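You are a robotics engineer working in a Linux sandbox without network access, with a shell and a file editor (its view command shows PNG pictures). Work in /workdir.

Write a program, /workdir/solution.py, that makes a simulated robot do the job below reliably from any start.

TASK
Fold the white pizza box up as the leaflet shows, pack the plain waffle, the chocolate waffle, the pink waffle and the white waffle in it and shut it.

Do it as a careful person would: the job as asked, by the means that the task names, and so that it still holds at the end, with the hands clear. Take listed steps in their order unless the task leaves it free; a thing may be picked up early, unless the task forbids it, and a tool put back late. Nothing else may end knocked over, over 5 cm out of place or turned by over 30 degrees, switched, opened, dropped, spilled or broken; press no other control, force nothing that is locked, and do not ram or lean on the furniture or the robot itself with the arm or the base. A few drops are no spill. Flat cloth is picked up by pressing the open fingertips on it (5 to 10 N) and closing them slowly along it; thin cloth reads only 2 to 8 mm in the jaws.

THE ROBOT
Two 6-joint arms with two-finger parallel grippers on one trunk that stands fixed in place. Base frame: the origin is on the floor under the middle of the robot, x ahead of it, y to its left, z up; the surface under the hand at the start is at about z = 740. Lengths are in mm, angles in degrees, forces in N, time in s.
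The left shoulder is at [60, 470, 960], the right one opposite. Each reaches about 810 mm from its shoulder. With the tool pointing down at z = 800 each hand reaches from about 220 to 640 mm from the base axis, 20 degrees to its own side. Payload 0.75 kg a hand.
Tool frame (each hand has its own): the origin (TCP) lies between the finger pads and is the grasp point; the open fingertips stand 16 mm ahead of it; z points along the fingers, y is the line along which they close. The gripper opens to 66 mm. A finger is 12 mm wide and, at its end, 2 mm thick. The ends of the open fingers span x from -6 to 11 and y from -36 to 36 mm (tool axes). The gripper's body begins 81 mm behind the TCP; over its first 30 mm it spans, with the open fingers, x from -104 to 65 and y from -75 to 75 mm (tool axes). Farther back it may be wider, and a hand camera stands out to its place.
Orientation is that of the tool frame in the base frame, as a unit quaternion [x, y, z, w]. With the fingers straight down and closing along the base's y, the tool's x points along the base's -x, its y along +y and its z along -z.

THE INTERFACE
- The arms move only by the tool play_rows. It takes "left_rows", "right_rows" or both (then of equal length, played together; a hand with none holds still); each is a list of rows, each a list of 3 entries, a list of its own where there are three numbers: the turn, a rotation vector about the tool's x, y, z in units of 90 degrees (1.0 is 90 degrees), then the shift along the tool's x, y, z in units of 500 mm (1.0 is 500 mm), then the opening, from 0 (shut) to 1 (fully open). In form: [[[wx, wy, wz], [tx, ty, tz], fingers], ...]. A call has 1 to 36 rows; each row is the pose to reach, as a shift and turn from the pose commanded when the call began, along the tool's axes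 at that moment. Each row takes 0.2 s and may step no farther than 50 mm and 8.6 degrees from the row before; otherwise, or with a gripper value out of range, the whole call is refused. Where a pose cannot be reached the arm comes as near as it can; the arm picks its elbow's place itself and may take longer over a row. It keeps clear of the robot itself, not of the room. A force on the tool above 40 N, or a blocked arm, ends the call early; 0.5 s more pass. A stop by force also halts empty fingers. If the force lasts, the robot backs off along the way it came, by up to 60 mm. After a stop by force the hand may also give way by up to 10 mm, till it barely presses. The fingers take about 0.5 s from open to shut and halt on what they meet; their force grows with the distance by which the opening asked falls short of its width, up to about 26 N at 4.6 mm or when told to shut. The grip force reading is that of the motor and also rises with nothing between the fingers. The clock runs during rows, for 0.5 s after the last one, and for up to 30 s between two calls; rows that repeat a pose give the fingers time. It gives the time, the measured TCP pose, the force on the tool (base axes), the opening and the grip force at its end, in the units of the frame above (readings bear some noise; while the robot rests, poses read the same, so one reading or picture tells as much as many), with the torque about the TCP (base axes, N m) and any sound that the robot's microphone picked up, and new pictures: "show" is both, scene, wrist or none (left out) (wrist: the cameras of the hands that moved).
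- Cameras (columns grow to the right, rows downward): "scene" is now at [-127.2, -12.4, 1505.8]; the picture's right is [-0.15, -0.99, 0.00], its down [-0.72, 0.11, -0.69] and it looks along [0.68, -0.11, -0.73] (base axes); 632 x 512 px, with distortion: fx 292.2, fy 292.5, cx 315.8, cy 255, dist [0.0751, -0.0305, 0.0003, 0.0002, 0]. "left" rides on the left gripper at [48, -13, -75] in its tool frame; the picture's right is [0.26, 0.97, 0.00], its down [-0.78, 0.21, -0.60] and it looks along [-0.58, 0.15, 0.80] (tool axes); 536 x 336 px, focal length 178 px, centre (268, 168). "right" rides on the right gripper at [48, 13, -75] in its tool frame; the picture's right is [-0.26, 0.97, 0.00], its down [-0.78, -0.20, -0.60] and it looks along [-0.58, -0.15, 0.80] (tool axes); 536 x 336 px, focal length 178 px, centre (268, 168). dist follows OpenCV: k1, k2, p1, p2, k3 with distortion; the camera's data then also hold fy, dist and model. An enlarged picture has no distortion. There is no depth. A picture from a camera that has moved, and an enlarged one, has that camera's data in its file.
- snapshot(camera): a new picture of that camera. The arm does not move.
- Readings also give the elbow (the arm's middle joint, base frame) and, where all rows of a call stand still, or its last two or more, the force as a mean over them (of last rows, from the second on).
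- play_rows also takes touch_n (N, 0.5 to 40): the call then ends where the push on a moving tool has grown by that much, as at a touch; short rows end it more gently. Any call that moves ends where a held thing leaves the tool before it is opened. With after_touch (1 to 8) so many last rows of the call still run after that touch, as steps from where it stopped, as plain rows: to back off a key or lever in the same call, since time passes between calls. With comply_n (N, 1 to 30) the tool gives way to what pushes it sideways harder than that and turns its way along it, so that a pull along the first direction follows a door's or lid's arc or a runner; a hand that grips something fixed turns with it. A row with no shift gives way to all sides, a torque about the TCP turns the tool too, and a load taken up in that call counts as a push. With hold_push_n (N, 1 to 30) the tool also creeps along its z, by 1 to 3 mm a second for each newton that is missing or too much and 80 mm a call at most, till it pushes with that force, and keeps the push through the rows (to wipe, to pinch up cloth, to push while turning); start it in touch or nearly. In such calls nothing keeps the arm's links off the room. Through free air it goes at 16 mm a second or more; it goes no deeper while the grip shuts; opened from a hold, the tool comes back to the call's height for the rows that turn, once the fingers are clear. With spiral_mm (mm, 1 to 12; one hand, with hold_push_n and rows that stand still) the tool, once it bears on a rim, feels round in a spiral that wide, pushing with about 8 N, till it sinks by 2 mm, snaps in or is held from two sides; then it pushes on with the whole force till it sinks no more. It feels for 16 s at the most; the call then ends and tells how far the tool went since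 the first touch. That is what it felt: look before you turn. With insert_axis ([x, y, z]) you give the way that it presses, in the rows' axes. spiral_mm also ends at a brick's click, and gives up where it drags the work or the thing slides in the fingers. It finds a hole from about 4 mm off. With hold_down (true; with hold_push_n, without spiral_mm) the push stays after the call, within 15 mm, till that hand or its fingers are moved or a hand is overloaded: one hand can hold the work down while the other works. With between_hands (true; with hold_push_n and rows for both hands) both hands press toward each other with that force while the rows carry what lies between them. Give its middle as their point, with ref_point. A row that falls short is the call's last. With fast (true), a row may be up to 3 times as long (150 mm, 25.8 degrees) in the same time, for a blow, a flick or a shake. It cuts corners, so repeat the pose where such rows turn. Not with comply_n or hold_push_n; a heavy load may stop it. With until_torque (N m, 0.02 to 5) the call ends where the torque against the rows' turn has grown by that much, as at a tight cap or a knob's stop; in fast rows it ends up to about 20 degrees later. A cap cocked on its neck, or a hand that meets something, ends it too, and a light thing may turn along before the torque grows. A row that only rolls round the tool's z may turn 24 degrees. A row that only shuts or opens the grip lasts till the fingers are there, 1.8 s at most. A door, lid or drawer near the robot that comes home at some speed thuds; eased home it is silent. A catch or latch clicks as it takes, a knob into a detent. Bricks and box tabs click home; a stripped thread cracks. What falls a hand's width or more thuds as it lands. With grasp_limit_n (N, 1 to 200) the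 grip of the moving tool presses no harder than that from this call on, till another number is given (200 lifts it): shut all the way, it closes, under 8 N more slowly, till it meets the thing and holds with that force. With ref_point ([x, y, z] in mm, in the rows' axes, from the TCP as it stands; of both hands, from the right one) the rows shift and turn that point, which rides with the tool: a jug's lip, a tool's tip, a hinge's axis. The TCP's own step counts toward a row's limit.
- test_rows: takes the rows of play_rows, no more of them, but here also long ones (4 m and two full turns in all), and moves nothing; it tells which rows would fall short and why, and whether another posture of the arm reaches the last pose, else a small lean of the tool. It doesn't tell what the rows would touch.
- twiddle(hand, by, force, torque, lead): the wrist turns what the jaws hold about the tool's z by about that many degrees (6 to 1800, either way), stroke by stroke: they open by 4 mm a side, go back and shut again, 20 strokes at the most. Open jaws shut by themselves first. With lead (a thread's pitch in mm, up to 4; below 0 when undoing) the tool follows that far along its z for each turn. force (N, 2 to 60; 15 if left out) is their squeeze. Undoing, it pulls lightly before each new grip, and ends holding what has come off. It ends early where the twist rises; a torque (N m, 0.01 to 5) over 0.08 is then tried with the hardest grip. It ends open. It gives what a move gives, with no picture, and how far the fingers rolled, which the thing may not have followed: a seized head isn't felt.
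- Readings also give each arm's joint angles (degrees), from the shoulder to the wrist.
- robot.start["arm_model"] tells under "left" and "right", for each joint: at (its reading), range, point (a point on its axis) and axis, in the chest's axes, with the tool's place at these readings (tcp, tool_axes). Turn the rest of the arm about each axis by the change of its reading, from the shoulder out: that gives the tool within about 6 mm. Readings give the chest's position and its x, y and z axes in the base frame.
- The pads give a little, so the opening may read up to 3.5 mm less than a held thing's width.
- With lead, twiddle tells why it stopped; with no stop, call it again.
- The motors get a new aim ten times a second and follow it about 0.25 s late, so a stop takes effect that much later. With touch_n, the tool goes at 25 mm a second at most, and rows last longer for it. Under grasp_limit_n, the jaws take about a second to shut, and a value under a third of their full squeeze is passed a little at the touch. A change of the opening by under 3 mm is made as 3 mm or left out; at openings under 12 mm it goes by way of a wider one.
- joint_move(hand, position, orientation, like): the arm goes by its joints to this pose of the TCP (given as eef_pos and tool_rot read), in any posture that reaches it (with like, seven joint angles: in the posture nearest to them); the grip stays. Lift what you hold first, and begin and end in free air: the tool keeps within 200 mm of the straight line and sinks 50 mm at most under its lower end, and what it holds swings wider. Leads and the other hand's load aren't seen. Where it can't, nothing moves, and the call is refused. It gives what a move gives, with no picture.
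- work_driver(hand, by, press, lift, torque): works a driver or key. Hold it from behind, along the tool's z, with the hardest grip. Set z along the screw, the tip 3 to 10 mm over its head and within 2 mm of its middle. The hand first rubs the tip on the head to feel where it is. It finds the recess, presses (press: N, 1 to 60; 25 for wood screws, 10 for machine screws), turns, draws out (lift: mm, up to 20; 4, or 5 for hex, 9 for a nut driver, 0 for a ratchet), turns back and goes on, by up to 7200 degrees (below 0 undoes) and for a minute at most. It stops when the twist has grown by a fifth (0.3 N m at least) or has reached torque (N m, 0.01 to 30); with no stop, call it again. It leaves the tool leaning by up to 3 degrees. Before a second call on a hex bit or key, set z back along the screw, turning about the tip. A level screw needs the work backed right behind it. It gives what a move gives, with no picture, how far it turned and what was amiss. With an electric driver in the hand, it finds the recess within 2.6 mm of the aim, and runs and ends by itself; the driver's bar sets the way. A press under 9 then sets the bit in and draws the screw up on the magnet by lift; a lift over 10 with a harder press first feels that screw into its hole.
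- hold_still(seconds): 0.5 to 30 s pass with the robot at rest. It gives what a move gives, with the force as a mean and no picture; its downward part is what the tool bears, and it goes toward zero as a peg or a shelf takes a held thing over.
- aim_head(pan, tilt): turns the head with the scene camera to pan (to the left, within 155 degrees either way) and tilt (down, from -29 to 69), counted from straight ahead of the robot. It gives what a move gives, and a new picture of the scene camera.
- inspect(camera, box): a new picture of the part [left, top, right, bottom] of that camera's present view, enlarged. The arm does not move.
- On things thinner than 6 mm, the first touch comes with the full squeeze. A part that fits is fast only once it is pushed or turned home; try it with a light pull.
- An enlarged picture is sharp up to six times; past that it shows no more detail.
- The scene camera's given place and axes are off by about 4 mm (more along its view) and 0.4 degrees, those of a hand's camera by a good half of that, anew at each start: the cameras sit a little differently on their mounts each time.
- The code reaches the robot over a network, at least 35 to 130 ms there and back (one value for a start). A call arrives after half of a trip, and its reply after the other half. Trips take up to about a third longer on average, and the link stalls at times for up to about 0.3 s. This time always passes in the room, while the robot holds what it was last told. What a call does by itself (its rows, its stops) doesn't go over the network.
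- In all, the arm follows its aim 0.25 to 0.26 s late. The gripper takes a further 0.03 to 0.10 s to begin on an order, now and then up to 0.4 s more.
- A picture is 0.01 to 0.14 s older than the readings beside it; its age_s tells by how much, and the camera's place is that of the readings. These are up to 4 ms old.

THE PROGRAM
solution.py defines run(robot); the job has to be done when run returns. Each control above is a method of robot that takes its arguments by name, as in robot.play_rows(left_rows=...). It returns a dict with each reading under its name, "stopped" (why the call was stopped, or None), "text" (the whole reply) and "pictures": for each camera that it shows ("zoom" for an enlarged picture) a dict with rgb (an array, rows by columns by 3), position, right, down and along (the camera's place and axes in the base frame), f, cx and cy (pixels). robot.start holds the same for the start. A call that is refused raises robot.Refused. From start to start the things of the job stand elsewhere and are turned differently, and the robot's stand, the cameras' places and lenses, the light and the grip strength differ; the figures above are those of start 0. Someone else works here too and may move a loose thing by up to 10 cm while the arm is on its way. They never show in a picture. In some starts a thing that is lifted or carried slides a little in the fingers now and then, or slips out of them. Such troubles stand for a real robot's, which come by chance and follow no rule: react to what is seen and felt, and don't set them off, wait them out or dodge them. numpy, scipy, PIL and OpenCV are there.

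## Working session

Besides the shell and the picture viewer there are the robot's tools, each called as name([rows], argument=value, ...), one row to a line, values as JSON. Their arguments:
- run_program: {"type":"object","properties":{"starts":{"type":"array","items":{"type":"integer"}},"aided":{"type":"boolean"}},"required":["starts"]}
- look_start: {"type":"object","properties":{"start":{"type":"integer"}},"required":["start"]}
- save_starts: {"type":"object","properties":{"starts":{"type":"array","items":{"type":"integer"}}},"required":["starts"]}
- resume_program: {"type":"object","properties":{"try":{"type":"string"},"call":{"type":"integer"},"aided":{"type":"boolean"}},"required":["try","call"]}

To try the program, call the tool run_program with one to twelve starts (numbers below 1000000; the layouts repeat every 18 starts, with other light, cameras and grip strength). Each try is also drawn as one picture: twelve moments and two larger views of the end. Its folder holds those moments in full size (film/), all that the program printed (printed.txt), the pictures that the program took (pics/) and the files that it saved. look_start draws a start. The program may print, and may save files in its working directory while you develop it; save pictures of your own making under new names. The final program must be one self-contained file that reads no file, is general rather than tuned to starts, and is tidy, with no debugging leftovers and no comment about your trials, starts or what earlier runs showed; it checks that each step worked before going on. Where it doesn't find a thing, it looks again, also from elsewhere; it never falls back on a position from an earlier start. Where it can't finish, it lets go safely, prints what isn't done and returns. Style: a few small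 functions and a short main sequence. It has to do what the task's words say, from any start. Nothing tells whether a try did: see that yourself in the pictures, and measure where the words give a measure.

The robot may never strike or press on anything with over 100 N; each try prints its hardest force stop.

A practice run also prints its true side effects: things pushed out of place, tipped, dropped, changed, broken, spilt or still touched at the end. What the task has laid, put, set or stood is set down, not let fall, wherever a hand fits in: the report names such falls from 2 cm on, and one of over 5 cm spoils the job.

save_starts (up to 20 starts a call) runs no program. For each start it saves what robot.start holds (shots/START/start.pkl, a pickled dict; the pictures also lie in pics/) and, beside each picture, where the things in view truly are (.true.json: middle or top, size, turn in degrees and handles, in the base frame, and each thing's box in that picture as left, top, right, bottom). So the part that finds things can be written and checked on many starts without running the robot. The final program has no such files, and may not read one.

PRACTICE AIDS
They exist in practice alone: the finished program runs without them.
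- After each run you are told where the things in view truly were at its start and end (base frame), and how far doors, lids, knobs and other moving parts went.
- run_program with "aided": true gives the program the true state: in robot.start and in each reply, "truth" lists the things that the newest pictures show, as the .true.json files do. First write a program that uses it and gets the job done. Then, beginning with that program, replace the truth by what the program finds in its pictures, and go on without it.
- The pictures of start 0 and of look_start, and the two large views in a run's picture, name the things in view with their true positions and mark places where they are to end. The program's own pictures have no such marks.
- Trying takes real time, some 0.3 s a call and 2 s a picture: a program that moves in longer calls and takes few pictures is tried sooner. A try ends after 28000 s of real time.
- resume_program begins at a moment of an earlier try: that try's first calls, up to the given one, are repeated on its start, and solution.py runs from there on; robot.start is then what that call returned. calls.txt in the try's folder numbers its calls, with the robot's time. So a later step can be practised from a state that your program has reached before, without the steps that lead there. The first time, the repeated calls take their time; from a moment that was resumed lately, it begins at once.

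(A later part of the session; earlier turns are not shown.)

```bash
cd /workdir; ls; wc -l src/*.py
```

```text
__pycache__
build.sh
cal1.py
cal2.py
calfit.py
cl_an.py
dev
dry.py
dry2.py
e.py
ed.py
ends.py
ev.py
ff.py
gaps.py
idfit.py
kfit.py
lay.py
lib.py
lookpic.py
looks.py
mk.sh
mont.py
ov.py
p1.py
p2.py
p3.py
p4.py
p5.py
pics
pin2.py
pin_an.py
pnp.py
q.py
rect.py
roll2.py
roll_an.py
runs
shots
solution.py
src
src_054
src_055
src_057
src_059
src_068
src_070
src_072
st.py
start0
sw2.py
sw3.py
sw_an.py
t1.py
t2.py
t3.py
t4.py
t5.py
t6.py
t7.py
t8.py
t9.py
tr.sh
wf.py
wz.py
   85 src/01_geometry.py
   66 src/02_cameras.py
   65 src/03_blank.py
  252 src/04_arms.py
  249 src/05_box.py
  121 src/06_measuring.py
   90 src/07_planning.py
  158 src/08_moves.py
  249 src/09_folding.py
   86 src/10_lid.py
  154 src/11_waffles.py
   72 src/12_main.py
 1647 total
```

```bash
cd /workdir; cat src/11_*.py; cat src/12_*.py
```

```text
# ---------------------------------------------------------------- finding and packing the waffles

WAFFLE = vec(76, 52, 21)
BOARD = TABLE + 10
KINDS = ("plain", "chocolate", "pink", "white")
BERTHS = [(44, 38), (-44, 38), (44, -26), (-44, -26)]


def grid_pattern(yaw, cell):
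    """A waffle's top from above: its ribs count for it and its pockets against it."""
    span = np.arange(-46, 46 + cell / 2, cell)
    u, v, _ = np.moveaxis(np.stack(np.broadcast_arrays(span[:, None], span, 0), -1) @ turn(UP, yaw), -1, 0)
    top = (np.abs(u) < 37) & (np.abs(v) < 25)
    pattern = -np.clip(3 * np.minimum(np.cos(2 * np.pi * u / 14.3), np.cos(2 * np.pi * v / 15.8)) + 0.8, -1, 1)
    return ((pattern - pattern[top].mean()) * top).astype(np.float32)


def kind_of(colour):
    red, green, blue = colour
    if red < 0.4:
        return "chocolate"
    return "plain" if blue < 0.6 * green else "pink" if green < 0.8 * red else "white"


def waffles_in(view, middle, reach, z, cell=2.0, yaws=np.arange(0, 180, 4)):
    """The waffles whose tops lie at height z within reach of a point: (match, pose, colour), the best first."""
    xs, ys = (np.arange(c - r - 46, c + r + 46 + cell / 2, cell) for c, r in zip(middle, reach))
    rgb = view.from_above(xs, ys, z).astype(np.float32)
    light = np.log(rgb.sum(2) + 20)
    light -= cv2.GaussianBlur(light, (0, 0), 7 / cell)
    light /= np.sqrt(cv2.GaussianBlur(light ** 2, (0, 0), 7 / cell) + 0.08 ** 2)
    patterns = [grid_pattern(yaw, cell) for yaw in yaws]
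    scores = np.array([cv2.matchTemplate(light, each / np.abs(each).sum(), cv2.TM_CCORR) for each in patterns])
    best, half, found = scores.max(0), len(patterns[0]) // 2, []
    while len(found) < len(KINDS) and best.max() > 0.25:
        row, column = np.unravel_index(best.argmax(), best.shape)
        k = scores[:, row, column].argmax()
        ribs = rgb[row:row + 2 * half + 1, column:column + 2 * half + 1][patterns[k] > 0.3]
        found.append((best.max(), vec(xs[row + half], ys[column + half], yaws[k]), np.median(ribs, 0)))
        cv2.circle(best, (int(column), int(row)), int(45 / cell), 0, -1)
    return found


def find_waffles(rig):
    """The poses of the waffles, in the order of the task."""
    park(rig)
    for viewpoint in [None] + VIEWPOINTS[::-1]:
        if viewpoint:
            rig.face(*viewpoint)
        view = rig.zoom([(x, y, BOARD) for x in (220, 820) for y in (-430, 30)], 0)
        found = [each for each in waffles_in(view, (520, -200), (300, 230), BOARD + 17) if each[0] > 0.55]
        if len(found) == len(KINDS):
            break
    return [pose for _, pose, _ in sorted(found, key=lambda each: KINDS.index(kind_of(each[2] / rig.white)))]


def waffles_show(rig, box):
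    found = waffles_in(rig.zoom(box.rims(), 30), box.pose[:2], (90, 90), TABLE + CARD + 17)
    return any(match > 0.55 for match, *_ in found)


def sight_waffle(rig, arm, pose, tops, least):
    """The waffle's pose and the height of its top as the hand's camera sees them, or None if it is not there."""
    view, yaws = rig.glance(arm), pose[2] + np.arange(-8, 9)
    seen = [(*found[:2], top) for top in tops for found in waffles_in(view, pose[:2], (10, 10), top - 2.5, 1.0, yaws)[:1]]
    match, pose, top = max(seen, key=lambda each: each[0], default=(0, None, None))
    return (pose, top) if match > least else None


def over_waffle(pose, top, hand):
    """The pose in which a hand, turned so against the waffle, has its fingertips halfway down the waffle's sides."""
    R = turn(UP, pose[2]) @ hand
    return vec(*pose[:2], top - 11) - R @ fingertip(), R


def plan_packing(arm, box, pose, berth):
    """The cost of packing a waffle, how the hand is to be turned against it, and the pose and the top that it is to get."""
    card, goal = box.rims(), box.point((*berth, CARD + WAFFLE[2] + 1.5))

    def cost(hand, flip):
        pick, put = over_waffle(pose, BOARD + WAFFLE[2], hand), over_waffle(vec(*goal[:2], box.pose[2] + flip), goal[2], hand)
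        outward = max(0, -put[1][:, 2] @ box.way(Y) * np.sign(berth[1]))
        return (awkwardness(arm, [pick, (pick[0] + 35 * UP, pick[1])]) + awkwardness(arm, [put], card) + 200 * abs(hand[1, 2])
                + 50 * abs(hand[0, 2]) + 300 * outward + 10 * (pick[1][1, 0] > 0))
    hands = [turn(X, tilt) @ turn(Y, lean) @ attitude(-UP, finger * Y)
             for tilt, lean, finger in product(range(-16, 17, 4), range(-20, 21, 10), (-1, 1))]
    least, hand, flip = cheapest((cost(*choice), *choice) for choice in product(hands, (0, 180)))
    return least, hand, vec(*goal[:2], box.pose[2] + flip), goal[2]


def draw_nearer(rig, pose, depth):
    """Draws a waffle that lies too far off toward the arm, with the fingertips resting lightly on it."""
    arm, top = rig.right, vec(*pose[:2], BOARD + WAFFLE[2])
    inward = unit((arm.shoulder - top) * (1, 1, 0))
    R = leaning(bearing(-inward), 42)
    p, _ = tip_at(top + 14 * inward + (droop(R) - depth) * UP, R)
    come_down(rig, arm, p, R, 0)
    rig.move(arm, (p + 10 * inward,), pace=3)
    rig.move(arm, (p + 110 * inward,), pace=8)
    rise(rig, arm)


def pack_one(rig, pose, hand, goal, top):
    """Carries a waffle to a berth in the box, with a grip too light to dent it."""
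    arm = rig.right
    p, R = over_waffle(pose, BOARD + WAFFLE[2], hand)
    rig.jump(arm, arm.above(p, R, 90, 0), R)
    rig.move(arm, (None, None, OPEN), (p + 35 * UP,), (), (), pace=10)
    seen = sight_waffle(rig, arm, pose, (BOARD + WAFFLE[2], TABLE + WAFFLE[2]), 0.7)
    if seen is None:
        raise Trouble("the waffle is not where it was seen")
    p, R = over_waffle(*seen, hand)
    rig.move(arm, (p + 22 * UP, R), (p + 3 * UP,), pace=6)
    rig.move(arm, (p,), (), pace=2)
    rig.grip(arm, 0, 3)
    rig.call("hold_still", seconds=1)
    if not 36 < arm.width < 58:
        raise Trouble("the waffle is not between the fingers")
    put, level = over_waffle(goal, top, hand)
    rig.move(arm, (p + 6 * UP,), (arm.above(p, R, put[2] + 62 - p[2], 0),), (put + 62 * UP, level), (), pace=15)
    seen = sight_waffle(rig, arm, goal, [top + 62], 0.45)
    if seen is not None:
        put[:2] -= (seen[0] - goal)[:2]
    rig.move(arm, (put + 62 * UP,), (put + 4 * UP,), pace=8)
    rig.move(arm, (put,), (), pace=2)
    rig.grip(arm, 58)
    rig.move(arm, (put + 15 * UP,), pace=5)
    rise(rig, arm)


def pack(rig, box):
    waffles, depths = [], cycle((3, 4.5, 6))

    def where(pose):
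        return (box.frame()[0].T @ vec(*(pose - box.pose)[:2], 0))[:2]

    def outside():
        return [pose for pose in waffles if (np.abs(where(pose)) > (85, 60)).any()]

    def packed():
        waffles[:] = find_waffles(rig)
        return len(waffles) == len(KINDS) and not outside()

    def next_one(_):
        berth = max(BERTHS, key=lambda berth: min([60] + [np.linalg.norm(where(pose) - berth) + 10 for pose in waffles]))
        for pose in outside():
            cost, *plan = plan_packing(rig.right, box, pose, berth)
            if cost < 200:
                return pack_one(rig, pose, *plan)
        for pose in sorted(outside(), key=lambda pose: pose[0])[:1]:
            draw_nearer(rig, pose, next(depths))
    achieve(rig, box, "pack all the waffles", packed, next_one, tries=14)


# ---------------------------------------------------------------- the job

def fold_tray(rig, box):
    """The sides, the four ears and the front wall."""
    hands = sorted(("left", "right"), key=lambda hand: plan_pinch(rig, box, f"{hand} side")[0]
                   + plan_sweep(rig, box, f"{hand} side")[0])
    for hand in hands:
        lift(rig, box, f"{hand} side")
        fold_in(rig, box, f"{hand} side")
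    for hand, end in product(hands[::-1], ("front", "back")):
        fold_in(rig, box, f"{hand} {end} ear")
    lock_front(rig, box)


def fold_lid(rig, box):
    """The back wall with the lid, then the wings and the flap, whose creases are broken while the lid still lies flat."""
    far, near = ("right wing", "left wing") if lid_is_left(box) else ("left wing", "right wing")
    for name in near, far, "flap":
        lift(rig, box, name)
    raise_lid(rig, box)
    for name in near, far, "flap":
        fold_in(rig, box, name)


def turn_to_waffles(rig, box):
    """Stands the box beside the waffles with its lid away from them and its front wall still locked."""
    for _ in range(3):
        lock_front(rig, box)
        if not lid_is_left(box):
            for goal in vec(*box.pose, 0), vec(345, 110, 270, 0), vec(345, 70, 0, 0):
                bring(rig, box, goal)
        bring(rig, box, vec(PACKING[0], max(PACKING[1], rig.clear + 95), 0, 0))
        if box.locked():
            return
    raise Trouble("the front wall does not stay locked")


def shut(rig, box):
    ajar = [guess | {"flap": box.folds["flap"]} for guess in AJAR]

    def seems_shut():
        return box.folds["back"] > 80 and box.folds["back"] + box.folds["lid"] > 177

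    def done():
        if seems_shut() and waffles_show(rig, box):
            look(rig, box, [guess for guess in ajar if guess["back"] < 70])
        return seems_shut()

    def act(_):
        tuck_lid(rig, box)
        box.folds |= SHUT
    achieve(rig, box, "shut the lid", done, act, ajar + [SHUT])


def run(robot):
    rig, undone = Rig(robot), ["folding the tray", "folding the lid", "packing the waffles", "shutting the box"]
    try:
        box = set_up(rig)
        rig.clear = max([pose[1] + 68 for pose in find_waffles(rig) if pose[0] < 570], default=-np.inf)
        fold_tray(rig, box)
        undone.pop(0)
        fold_lid(rig, box)
        undone.pop(0)
        turn_to_waffles(rig, box)
        pack(rig, box)
        undone.pop(0)
        shut(rig, box)
    except Trouble as trouble:
        let_go(rig)
        print(f"Stopped: {trouble}. Not done: {', '.join(undone)}.")
```

```bash
cd /workdir; cat src/08_*.py; cat src/04_*.py
```

```text
# ---------------------------------------------------------------- basic moves

NEAR, FAR = 435, 385    # how far ahead the box stands for work on its near and on its far half
PACKING = (385, -62)


def come_down(rig, arm, p, R, width, height=65):
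    """Brings the hand from its own side over a pose and lowers it there, the last millimetres slowly."""
    height = max(height, rig.ceiling - p[2])
    rig.jump(arm, arm.above(p, R, height + 55, 60), R)
    rig.move(arm, (arm.above(p, R, height, 0), R, width), (), (p + 8 * UP,), pace=14)
    rig.move(arm, (p + UP,), (p,), pace=3)


def rise(rig, arm, least=65):
    p, R, *_ = arm.aim
    height = max(least, rig.ceiling - p[2])
    rig.move(arm, (None, None, None, FREE), (p + 5 * UP,), (arm.above(p, R, least, 0),), (arm.above(p, R, height, 0),),
             (arm.above(p, R, height + 45, 55),), pace=14)


def press(rig, arm, force):
    """Pushes down with about this force; the joints' friction adds a few newtons to the reading."""
    push = max(0.5 * force, -arm.aim[3][2])
    for _ in range(3):
        rig.move(arm, (None, None, None, -push * UP), (), pace=2)
        if arm.lag()[2] > 12:
            raise Trouble("there is nothing under the fingers")
        missing = force + 4 - arm.force[2]
        if abs(missing) < 3:
            break
        push = np.clip(push + 0.8 * missing, 0.2 * force, 1.4 * force)


def regain(rig, waypoints):
    """A slip stops both arms; takes them on to where they were to be."""
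    for _ in range(6):
        with suppress(Slip):
            return rig.play({arm: arm.steps(*each, pace=8) for arm, each in waypoints.items()})
    raise Trouble("the card keeps slipping")


def carry(rig, paths, most=6):
    """Leads the hands through steps against a springy load, pushing harder where they lag; backs out of a jam."""
    extra, held = dict.fromkeys(paths, FREE), {arm: arm.aim for arm in rig.arms}
    for first in range(1, max(map(len, paths.values())) + 3, 3):
        part = {arm: [path[min(k, len(path) - 1)] for k in range(first, first + 3)] for arm, path in paths.items()}
        part = {arm: [(p, R, width, push + extra[arm]) for p, R, width, push in part[arm]] for arm in paths}
        try:
            rig.play({arm: arm.steps(*part[arm], pace=12) for arm in paths})
            if max(np.hypot(*arm.force[:2]) for arm in paths) > 21:
                raise Trouble("the card has jammed")
        except Slip:
            regain(rig, {arm: part[arm][-1:] if arm in paths else [held[arm]] for arm in rig.arms})
        except Trouble:
            rig.play({arm: arm.steps(*[(*step[:3], FREE) for step in path[:first][::-1]], pace=12) for arm, path in paths.items()})
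            raise
        for arm in paths:
            extra[arm] = capped(extra[arm] + 0.6 * arm.lacking(), most)


def let_go(rig):
    """Takes the hands off the work, back along their fingers, and parks them."""
    for arm in sorted(rig.arms, key=lambda arm: -arm.width):
        p, R = arm.pose()
        if p[2] < TABLE + 200:
            with suppress(Trouble):
                rig.move(arm, (p, R, None, FREE))
                for width in (min(arm.width + 14, OPEN), OPEN) if arm.width > 1 else ():
                    rig.grip(arm, width)
            with suppress(Trouble):
                rig.move(arm, (p - 30 * R[:, 2], R), pace=10)
            with suppress(Trouble):
                rise(rig, arm)
    with suppress(Trouble):
        park(rig)


def achieve(rig, box, goal, done, act, guesses=(), tries=4):
    """Acts and looks until the goal is seen to be met; `act` is told how often it has been tried."""
    for tried in range(tries):
        if done():
            return
        try:
            act(tried)
        except Trouble:
            let_go(rig)
        look(rig, box, guesses)
    if not done():
        raise Trouble(f"could not {goal}")


def standing(box):
    return [name for name in ("left side", "right side", "front") if box.folds[name] > 66]


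def tow(rig, box, goal):
    """Takes a standing wall between the fingers and draws the box by it to a goal (x, y, yaw, tilt of the floor)."""
    change = vec(*(goal[:2] - box.pose[:2]), wrap(goal[2] - box.pose[2]), goal[3] - box.folds["floor"])
    count = int(max(np.abs(change * (1, 1, 2.5, 4)).max() / 10, 1)) + 1
    stages = [box.changed(["floor"], change * t) for t in np.linspace(0, 1, count)]

    def poses(name, along, aside, finger, stages):
        for stage in stages:
            crease, out, up = stage.crease(name, along)
            yield crease + 36 * up - 3 * (name == "front") * out, turn(out, aside) @ attitude(-up, finger * out)

    def cost(arm, name, along, aside, finger):
        first, *others, last = poses(name, along, aside, finger, stages[:-1:5] + stages[-1:])
        return (awkwardness(arm, [(*first, 46), *others, (*last, 32)]) + 0.3 * abs(aside) + 0.2 * abs(along)
                + 3 * min(box.folds[name] - 85, 0) + (20 if name == "front" else 2 * abs(change[3])))
    arm, *stance = easiest(product(rig.arms, standing(box), (0, 30, -30), range(-40, 41, 10), (-1, 1)), cost)
    path, (_, out, up) = list(poses(*stance, stages)), box.crease(stance[0])
    over = path[0][0] + 42 * polar(box.folds[stance[0]])[0] * out
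    come_down(rig, arm, over + 35 * up, path[0][1], 38, 30)
    rig.move(arm, (over,), (), pace=6)
    rig.move(arm, (*path[0], 0), (), (), (), (), (), grasp_limit_n=14 if stance[0] == "front" else 200)
    if not 0.8 < arm.width < 12:
        raise Trouble("the wall is not between the fingers")
    try:
        rig.move(arm, *path, (), pace=10)
    finally:
        p, R = arm.pose()
        box.pose = stages[np.argmin([np.linalg.norm(p - at) + np.linalg.norm(spin_of(R.T @ S)) for at, S in path])].pose
    rig.grip(arm, 32)
    rig.move(arm, (path[-1][0] + 35 * stages[-1].way(UP),), pace=10)
    rise(rig, arm)


def bring(rig, box, goal, tries=4):
    def there():
        return np.all(np.abs(vec(*(goal[:2] - box.pose[:2]), wrap(goal[2] - box.pose[2]), goal[3] - box.folds["floor"])) < (18, 18, 6, 10))
    achieve(rig, box, "move the box", lambda: there() or not standing(box), lambda _: tow(rig, box, goal), tries=tries)


def lid_is_left(box):
    return box.way(Y)[1] > 0


def station(rig, box, name):
    """Where the arms can best work on a panel, with all the card clear of the waffles."""
    far = name == "flap" or name.startswith("right" if lid_is_left(box) else "left")
    ahead = FAR if far else NEAR - 15 * (name == "liner")
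    if not lid_is_left(box):
        aside = max(125, rig.clear + 328)
        pose = ahead, aside, 180 + 0.4 * (aside - 120) * (name == "liner")
    elif box.folds["front"] > 80:
        pose = ahead, max(PACKING[1], rig.clear + 95), 0
    else:
        pose = ahead - 30, max(20, rig.clear + 197), 0
    return vec(*pose, box.rests()[-1].folds["floor"] * (PANELS[name][0] == "lid"))


def to_station(rig, box, name):
    with suppress(Trouble):
        bring(rig, box, station(rig, box, name), 2)


# ---------------------------------------------------------------- the arms

FLANGE = np.array([[0, 0, 1.0], [0, 1, 0], [-1, 0, 0]])
STIFFNESS = vec(2.0, 5.5, 4.0, 0.7, 2.7, 0.5) * 1000 * np.radians(1)    # of the joints, N mm per square degree
OPEN = 66.0
FREE = np.zeros(3)


def fingertip(finger=0, width=0.0):
    """The middle of a finger's end in the tool frame; finger is -1 or 1, or 0 for both when shut."""
    return vec(2.5, finger * width / 2, 14.8)


def droop(R):
    """How far the lowest corner of a finger's end lies under that end's middle."""
    return 5 * abs(R[2, 0]) + 1.2 * abs(R[2, 1])


def strides(a, b):
    """How many rows it takes from one pose to another."""
    return int(max(np.linalg.norm(b[0] - a[0]) / 45, np.linalg.norm(spin_of(a[1].T @ b[1])) / 8)) + 1


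def between(a, b, t):
    return a[0] + t * (b[0] - a[0]), a[1] @ spin(t * spin_of(a[1].T @ b[1])), b[2]


class Arm:
    """One arm. Its motors' joint angles give the true pose once `error` is known."""

    def __init__(self, name, start):
        self.name = name
        self.side = 1 if name == "right" else -1
        self.shoulder = vec(60, -470 * self.side, 960)
        self.error = np.zeros(18)    # joint offsets; shift and tilt of the shoulder; shift and turn of the camera
        self.caution = 0    # further room to leave to the robot's body
        self.read(start)
        self.told = self.motor_pose(self.q)
        self.aim = (*self.pose(), self.width, FREE)
        camera, (p, R) = View(start["pictures"][name]), self.told
        self.mount = R.T @ (camera.place - p), R.T @ camera.axes

    def read(self, reply):
        get = lambda key: reply[f"{self.name}_{key}"]
        angles = np.delete(get("joint angles"), 2)
        q = self.motor_joints(vec(*get("eef_pos")), Rotation.from_quat(get("tool_rot")).as_matrix(), angles)
        self.q = angles if q is None else q
        self.force, self.width = vec(*get("ft_force")), min(max(get("gripper_width"), 0), OPEN)

    def motor_pose(self, q):
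        upper = turn(UP, self.side * q[0]) @ turn(Y, q[1])
        fore = upper @ turn(Y, q[2] - 90)
        R = fore @ turn(X, self.side * q[3]) @ turn(Y, q[4]) @ turn(X, self.side * q[5]) @ FLANGE
        return self.shoulder + upper @ vec(60, 0, 300) + 300 * fore[:, 0] + 200 * R[:, 2], R

    def motor_joints(self, p, R, like):
        wrist = p - 200 * R[:, 2] - self.shoulder
        span, upper, fore = np.linalg.norm(wrist), np.hypot(60, 300), 300
        if span > upper + fore - 1:
            return None
        rise = bearing((np.hypot(*wrist[:2]), wrist[2]))
        corner = lambda a, b: np.degrees(np.arccos((a * a + span * span - b * b) / (2 * a * span)))
        lift, pitch = bearing((60, 300)) - rise - corner(upper, fore), corner(fore, upper) - rise
        M = (turn(UP, bearing(wrist)) @ turn(Y, pitch)).T @ R @ FLANGE.T
        bend = np.degrees(np.arccos(np.clip(M[0, 0], -1, 1)))
        twist, roll = self.side * bearing((-M[2, 0], M[1, 0])), self.side * bearing((M[0, 2], M[0, 1]))
        arm = self.side * bearing(wrist), lift, pitch + 90 - lift
        both = vec(*arm, twist, bend, roll), vec(*arm, wrap(twist + 180), -bend, wrap(roll + 180))
        return min(both, key=lambda q: np.abs(q - like)[3:5].sum())

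    def pose(self, q=None, error=None):
        """The true pose of the tool at these motor angles."""
        e = self.error if error is None else error
        p, R = self.motor_pose((self.q if q is None else q) + e[:6])
        tilt = spin(e[9:12])
        return self.shoulder + e[6:9] + tilt @ (p - self.shoulder), tilt @ R

    def joints(self, p, R, like=vec(0, 0, 90, 0, 60, 0)):
        """The motor angles for a true pose, or None where the arm cannot take it."""
        back = spin(self.error[9:12]).T
        q = self.motor_joints(self.shoulder + back @ (p - self.shoulder - self.error[6:9]), back @ R, like)
        if q is None or q[1] > 68 or q[2] < 20 or q[4] > 122 or np.abs(q[[3, 5]]).max() > 168:
            return None
        return q - self.error[:6]

    def camera(self, view, q=None, error=None):
        """A picture of the hand's camera, seen from where that camera truly is."""
        e = self.error if error is None else error
        p, R = self.pose(q, e)
        return view.seen_from(p + R @ (self.mount[0] + e[12:15]), R @ self.mount[1] @ spin(e[15:]))

    def yielding(self, q):
        """How far each joint sags under the arm's weight, and the play that its friction leaves."""
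        fore = turn(Y, q[1] + q[2] - 90)
        hand = 1.025 * (fore @ turn(X, q[3]) @ turn(Y, q[4]))[0, 0]
        elbow = 4.25 * fore[0, 0] + hand
        shoulder = elbow + 7.0 * np.sin(np.radians(q[1] + 11.3))
        return (vec(0, 0.125 * shoulder + 0.042, 0.251 * elbow - 0.572, 0, 0.11 * hand, 0),
                vec(0.122, 0.261 + 0.066 * shoulder, 0.729 - 0.082 * elbow, 0.17, 0.19, 0.156))

    def levers(self, q):
        """How far the fingertips go for a degree of each joint."""
        tips = np.array([p + R @ fingertip() for p, R in map(self.motor_pose, q + np.eye(7, 6) * 0.1)])
        return (tips[:6] - tips[6]) / 0.1

    def bracing(self, q, push):
        """How far beyond these angles the joints have to be asked for the fingertips to give this push."""
        return self.levers(q) @ push / STIFFNESS if push.any() else 0

    def above(self, p, R, height, inward):
        """A place that high over p and at least that far toward the shoulder, where the hand can be turned so."""
        for back in range(inward, 200, 10):
            place = p + height * UP + back * unit((self.shoulder - p) * (0.6, 1, 0))
            q = self.joints(place, R)
            if q is not None and q[2] > 30:
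                return place
        raise Trouble(f"the {self.name} arm cannot reach over {p.round()}")

    def tip(self):
        p, R = self.pose()
        return p + R @ fingertip()

    def lag(self):
        return self.aim[0] + self.aim[1] @ fingertip() - self.tip()

    def lacking(self):
        """The further push that would make up for the fingertips' lag."""
        levers = self.levers(self.q)
        return np.linalg.solve(levers.T @ (levers / STIFFNESS[:, None]), self.lag())

    def orders(self, steps):
        """The poses to ask of the motors for these true poses: each beyond the joints' sag and play."""
        q = self.q
        sag, play = self.yielding(q)
        asked = self.motor_joints(*self.told, q)
        lead = np.clip((asked + sag - q) / play, -1, 1) if asked is not None else 0
        orders = []
        for p, R, width, push in steps:
            before, q = q, self.joints(p, R, q)
            if q is None:
                raise Trouble(f"the {self.name} arm cannot reach {p.round()}")
            sag, play = self.yielding(q)
            q = q + self.bracing(q, push)
            lead = np.clip(lead + (q - before) / 0.12, -1, 1)
            relief = np.interp(-push[2], (8, 20), (1, 0.5))    # pushing down takes the weight off the gears
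            orders.append((*self.motor_pose(q - sag + relief * lead * play), width))
        return orders

    def rows(self, orders):
        p0, R0 = self.told
        return [[(spin_of(R0.T @ R) / 90).tolist(), (R0.T @ (p - p0) / 500).tolist(), width / OPEN] for p, R, width in orders]

    def steps(self, *waypoints, pace=25):
        """Waypoints (place, orientation, opening, push; None keeps it) cut into steps of `pace` mm at the most."""
        steps, last = [], self.aim
        for waypoint in waypoints:
            goal = [old if new is None else new for old, new in zip(last, (*waypoint, None, None, None, None))]
            swing = spin_of(last[1].T @ goal[1])
            count = int(max(np.linalg.norm(goal[0] - last[0]) / pace, np.linalg.norm(swing) / min(5, pace),
                            np.linalg.norm(goal[3] - last[3]) / 8) + 0.999)
            width = last[2] if last[2] > 0 else min(self.width, goal[2])
            for t in np.arange(1, max(count, 1) + 1) / max(count, 1):
                steps.append((last[0] + t * (goal[0] - last[0]), last[1] @ spin(t * swing),
                              float(width + t * (goal[2] - width)), last[3] + t * (goal[3] - last[3])))
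            last = goal
        return steps


class Rig:
    """The robot with its two arms and its head."""

    def __init__(self, robot):
        self.robot = robot
        self.arms = self.left, self.right = Arm("left", robot.start), Arm("right", robot.start)
        self.scene = View(robot.start["pictures"]["scene"])
        self.head_error = np.zeros((2, 3))    # shift and turn of the scene camera, in its own axes
        self.white = np.ones(3)    # the colour of the card in this light
        self.clear = -np.inf    # the y from which the table is free of waffles
        self.ceiling = TABLE    # the height from which hands pass over the card
        self.clicks = 0

    def other(self, arm):
        return self.left if arm is self.right else self.right

    def call(self, control, **arguments):
        try:
            reply = getattr(self.robot, control)(**arguments)
        except self.robot.Refused as refusal:
            raise Trouble(str(refusal)) from None
        for arm in self.arms if "left_eef_pos" in reply else ():
            arm.read(reply)
        self.clicks += reply.get("heard", "").count("click")
        return reply

    def check(self, reply):
        """After a stop the motors hold the arms where they are."""
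        if reply["stopped"] or "out of reach" in reply["text"]:
            for arm in self.arms:
                arm.told, arm.aim = arm.motor_pose(arm.q - arm.yielding(arm.q)[0]), (*arm.pose(), arm.aim[2], FREE)
                arm.caution = min(arm.caution + 4 * ("robot's body" in reply["text"]), 12)
            reason = reply["stopped"] or "a pose is out of reach"
            raise (Slip if "left the tool" in reason else Trouble)(reason)

    def jump(self, arm, p, R):
        """Goes through free air by the joints."""
        q = arm.joints(p, R)
        if q is None:
            raise Trouble(f"the {arm.name} arm cannot reach {p.round()}")
        told = arm.motor_pose(q - arm.yielding(q)[0])
        reply = self.call("joint_move", hand=arm.name, position=told[0].tolist(),
                          orientation=Rotation.from_matrix(told[1]).as_quat().tolist(), like=np.insert(q, 2, 0).tolist())
        arm.told, arm.aim = told, (p, R, arm.aim[2], FREE)
        self.check(reply)

    def play(self, paths, **options):
        """Plays the steps of one arm or both."""
        length = max(map(len, paths.values()))
        paths = {arm: (path + path[-1:] * length)[:length] for arm, path in paths.items()}
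        orders = {arm: [(*arm.told, 0)] + arm.orders(path) for arm, path in paths.items()}
        cuts = [max(strides(*each[k:k + 2]) for each in orders.values()) for k in range(length)]
        ticks = [(k, (n + 1) / count) for k, count in enumerate(cuts) for n in range(count)]
        for first in range(0, len(ticks), 36):
            part = ticks[first:first + 36]
            asked = {arm: [between(*each[k:k + 2], t) for k, t in part] for arm, each in orders.items()}
            reply = self.call("play_rows", **{arm.name + "_rows": arm.rows(each) for arm, each in asked.items()}, **options)
            for arm, path in paths.items():
                arm.told, arm.aim = asked[arm][-1][:2], path[part[-1][0]]
            self.check(reply)

    def move(self, arm, *waypoints, pace=25, **options):
        self.play({arm: arm.steps(*waypoints, pace=pace)}, **options)

    def grip(self, arm, width, force=200):
        """Moves the fingers alone."""
        reply = self.call("play_rows", **{arm.name + "_rows": [[[0, 0, 0], [0, 0, 0], width / OPEN]] * 2}, grasp_limit_n=force)
        arm.aim = (*arm.aim[:2], width, arm.aim[3])
        self.check(reply)

    def glance(self, arm):
        return arm.camera(View(self.call("snapshot", camera=arm.name)["pictures"][arm.name]))

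    def face(self, pan, tilt):
        self.scene = View(self.call("aim_head", pan=pan, tilt=tilt)["pictures"]["scene"])

    def zoom(self, points, margin=8):
        """An enlarged scene picture that holds these points."""
        pixels = self.scene.pixel(np.asarray(points))
        box = np.r_[np.maximum(pixels.min(0) - margin, 0), np.minimum(pixels.max(0) + margin, self.scene.size)]
        view = View(self.call("inspect", camera="scene", box=[int(v) for v in box])["pictures"]["zoom"])
        return view.nudged((self.head_error @ self.scene.axes.T).ravel())
```

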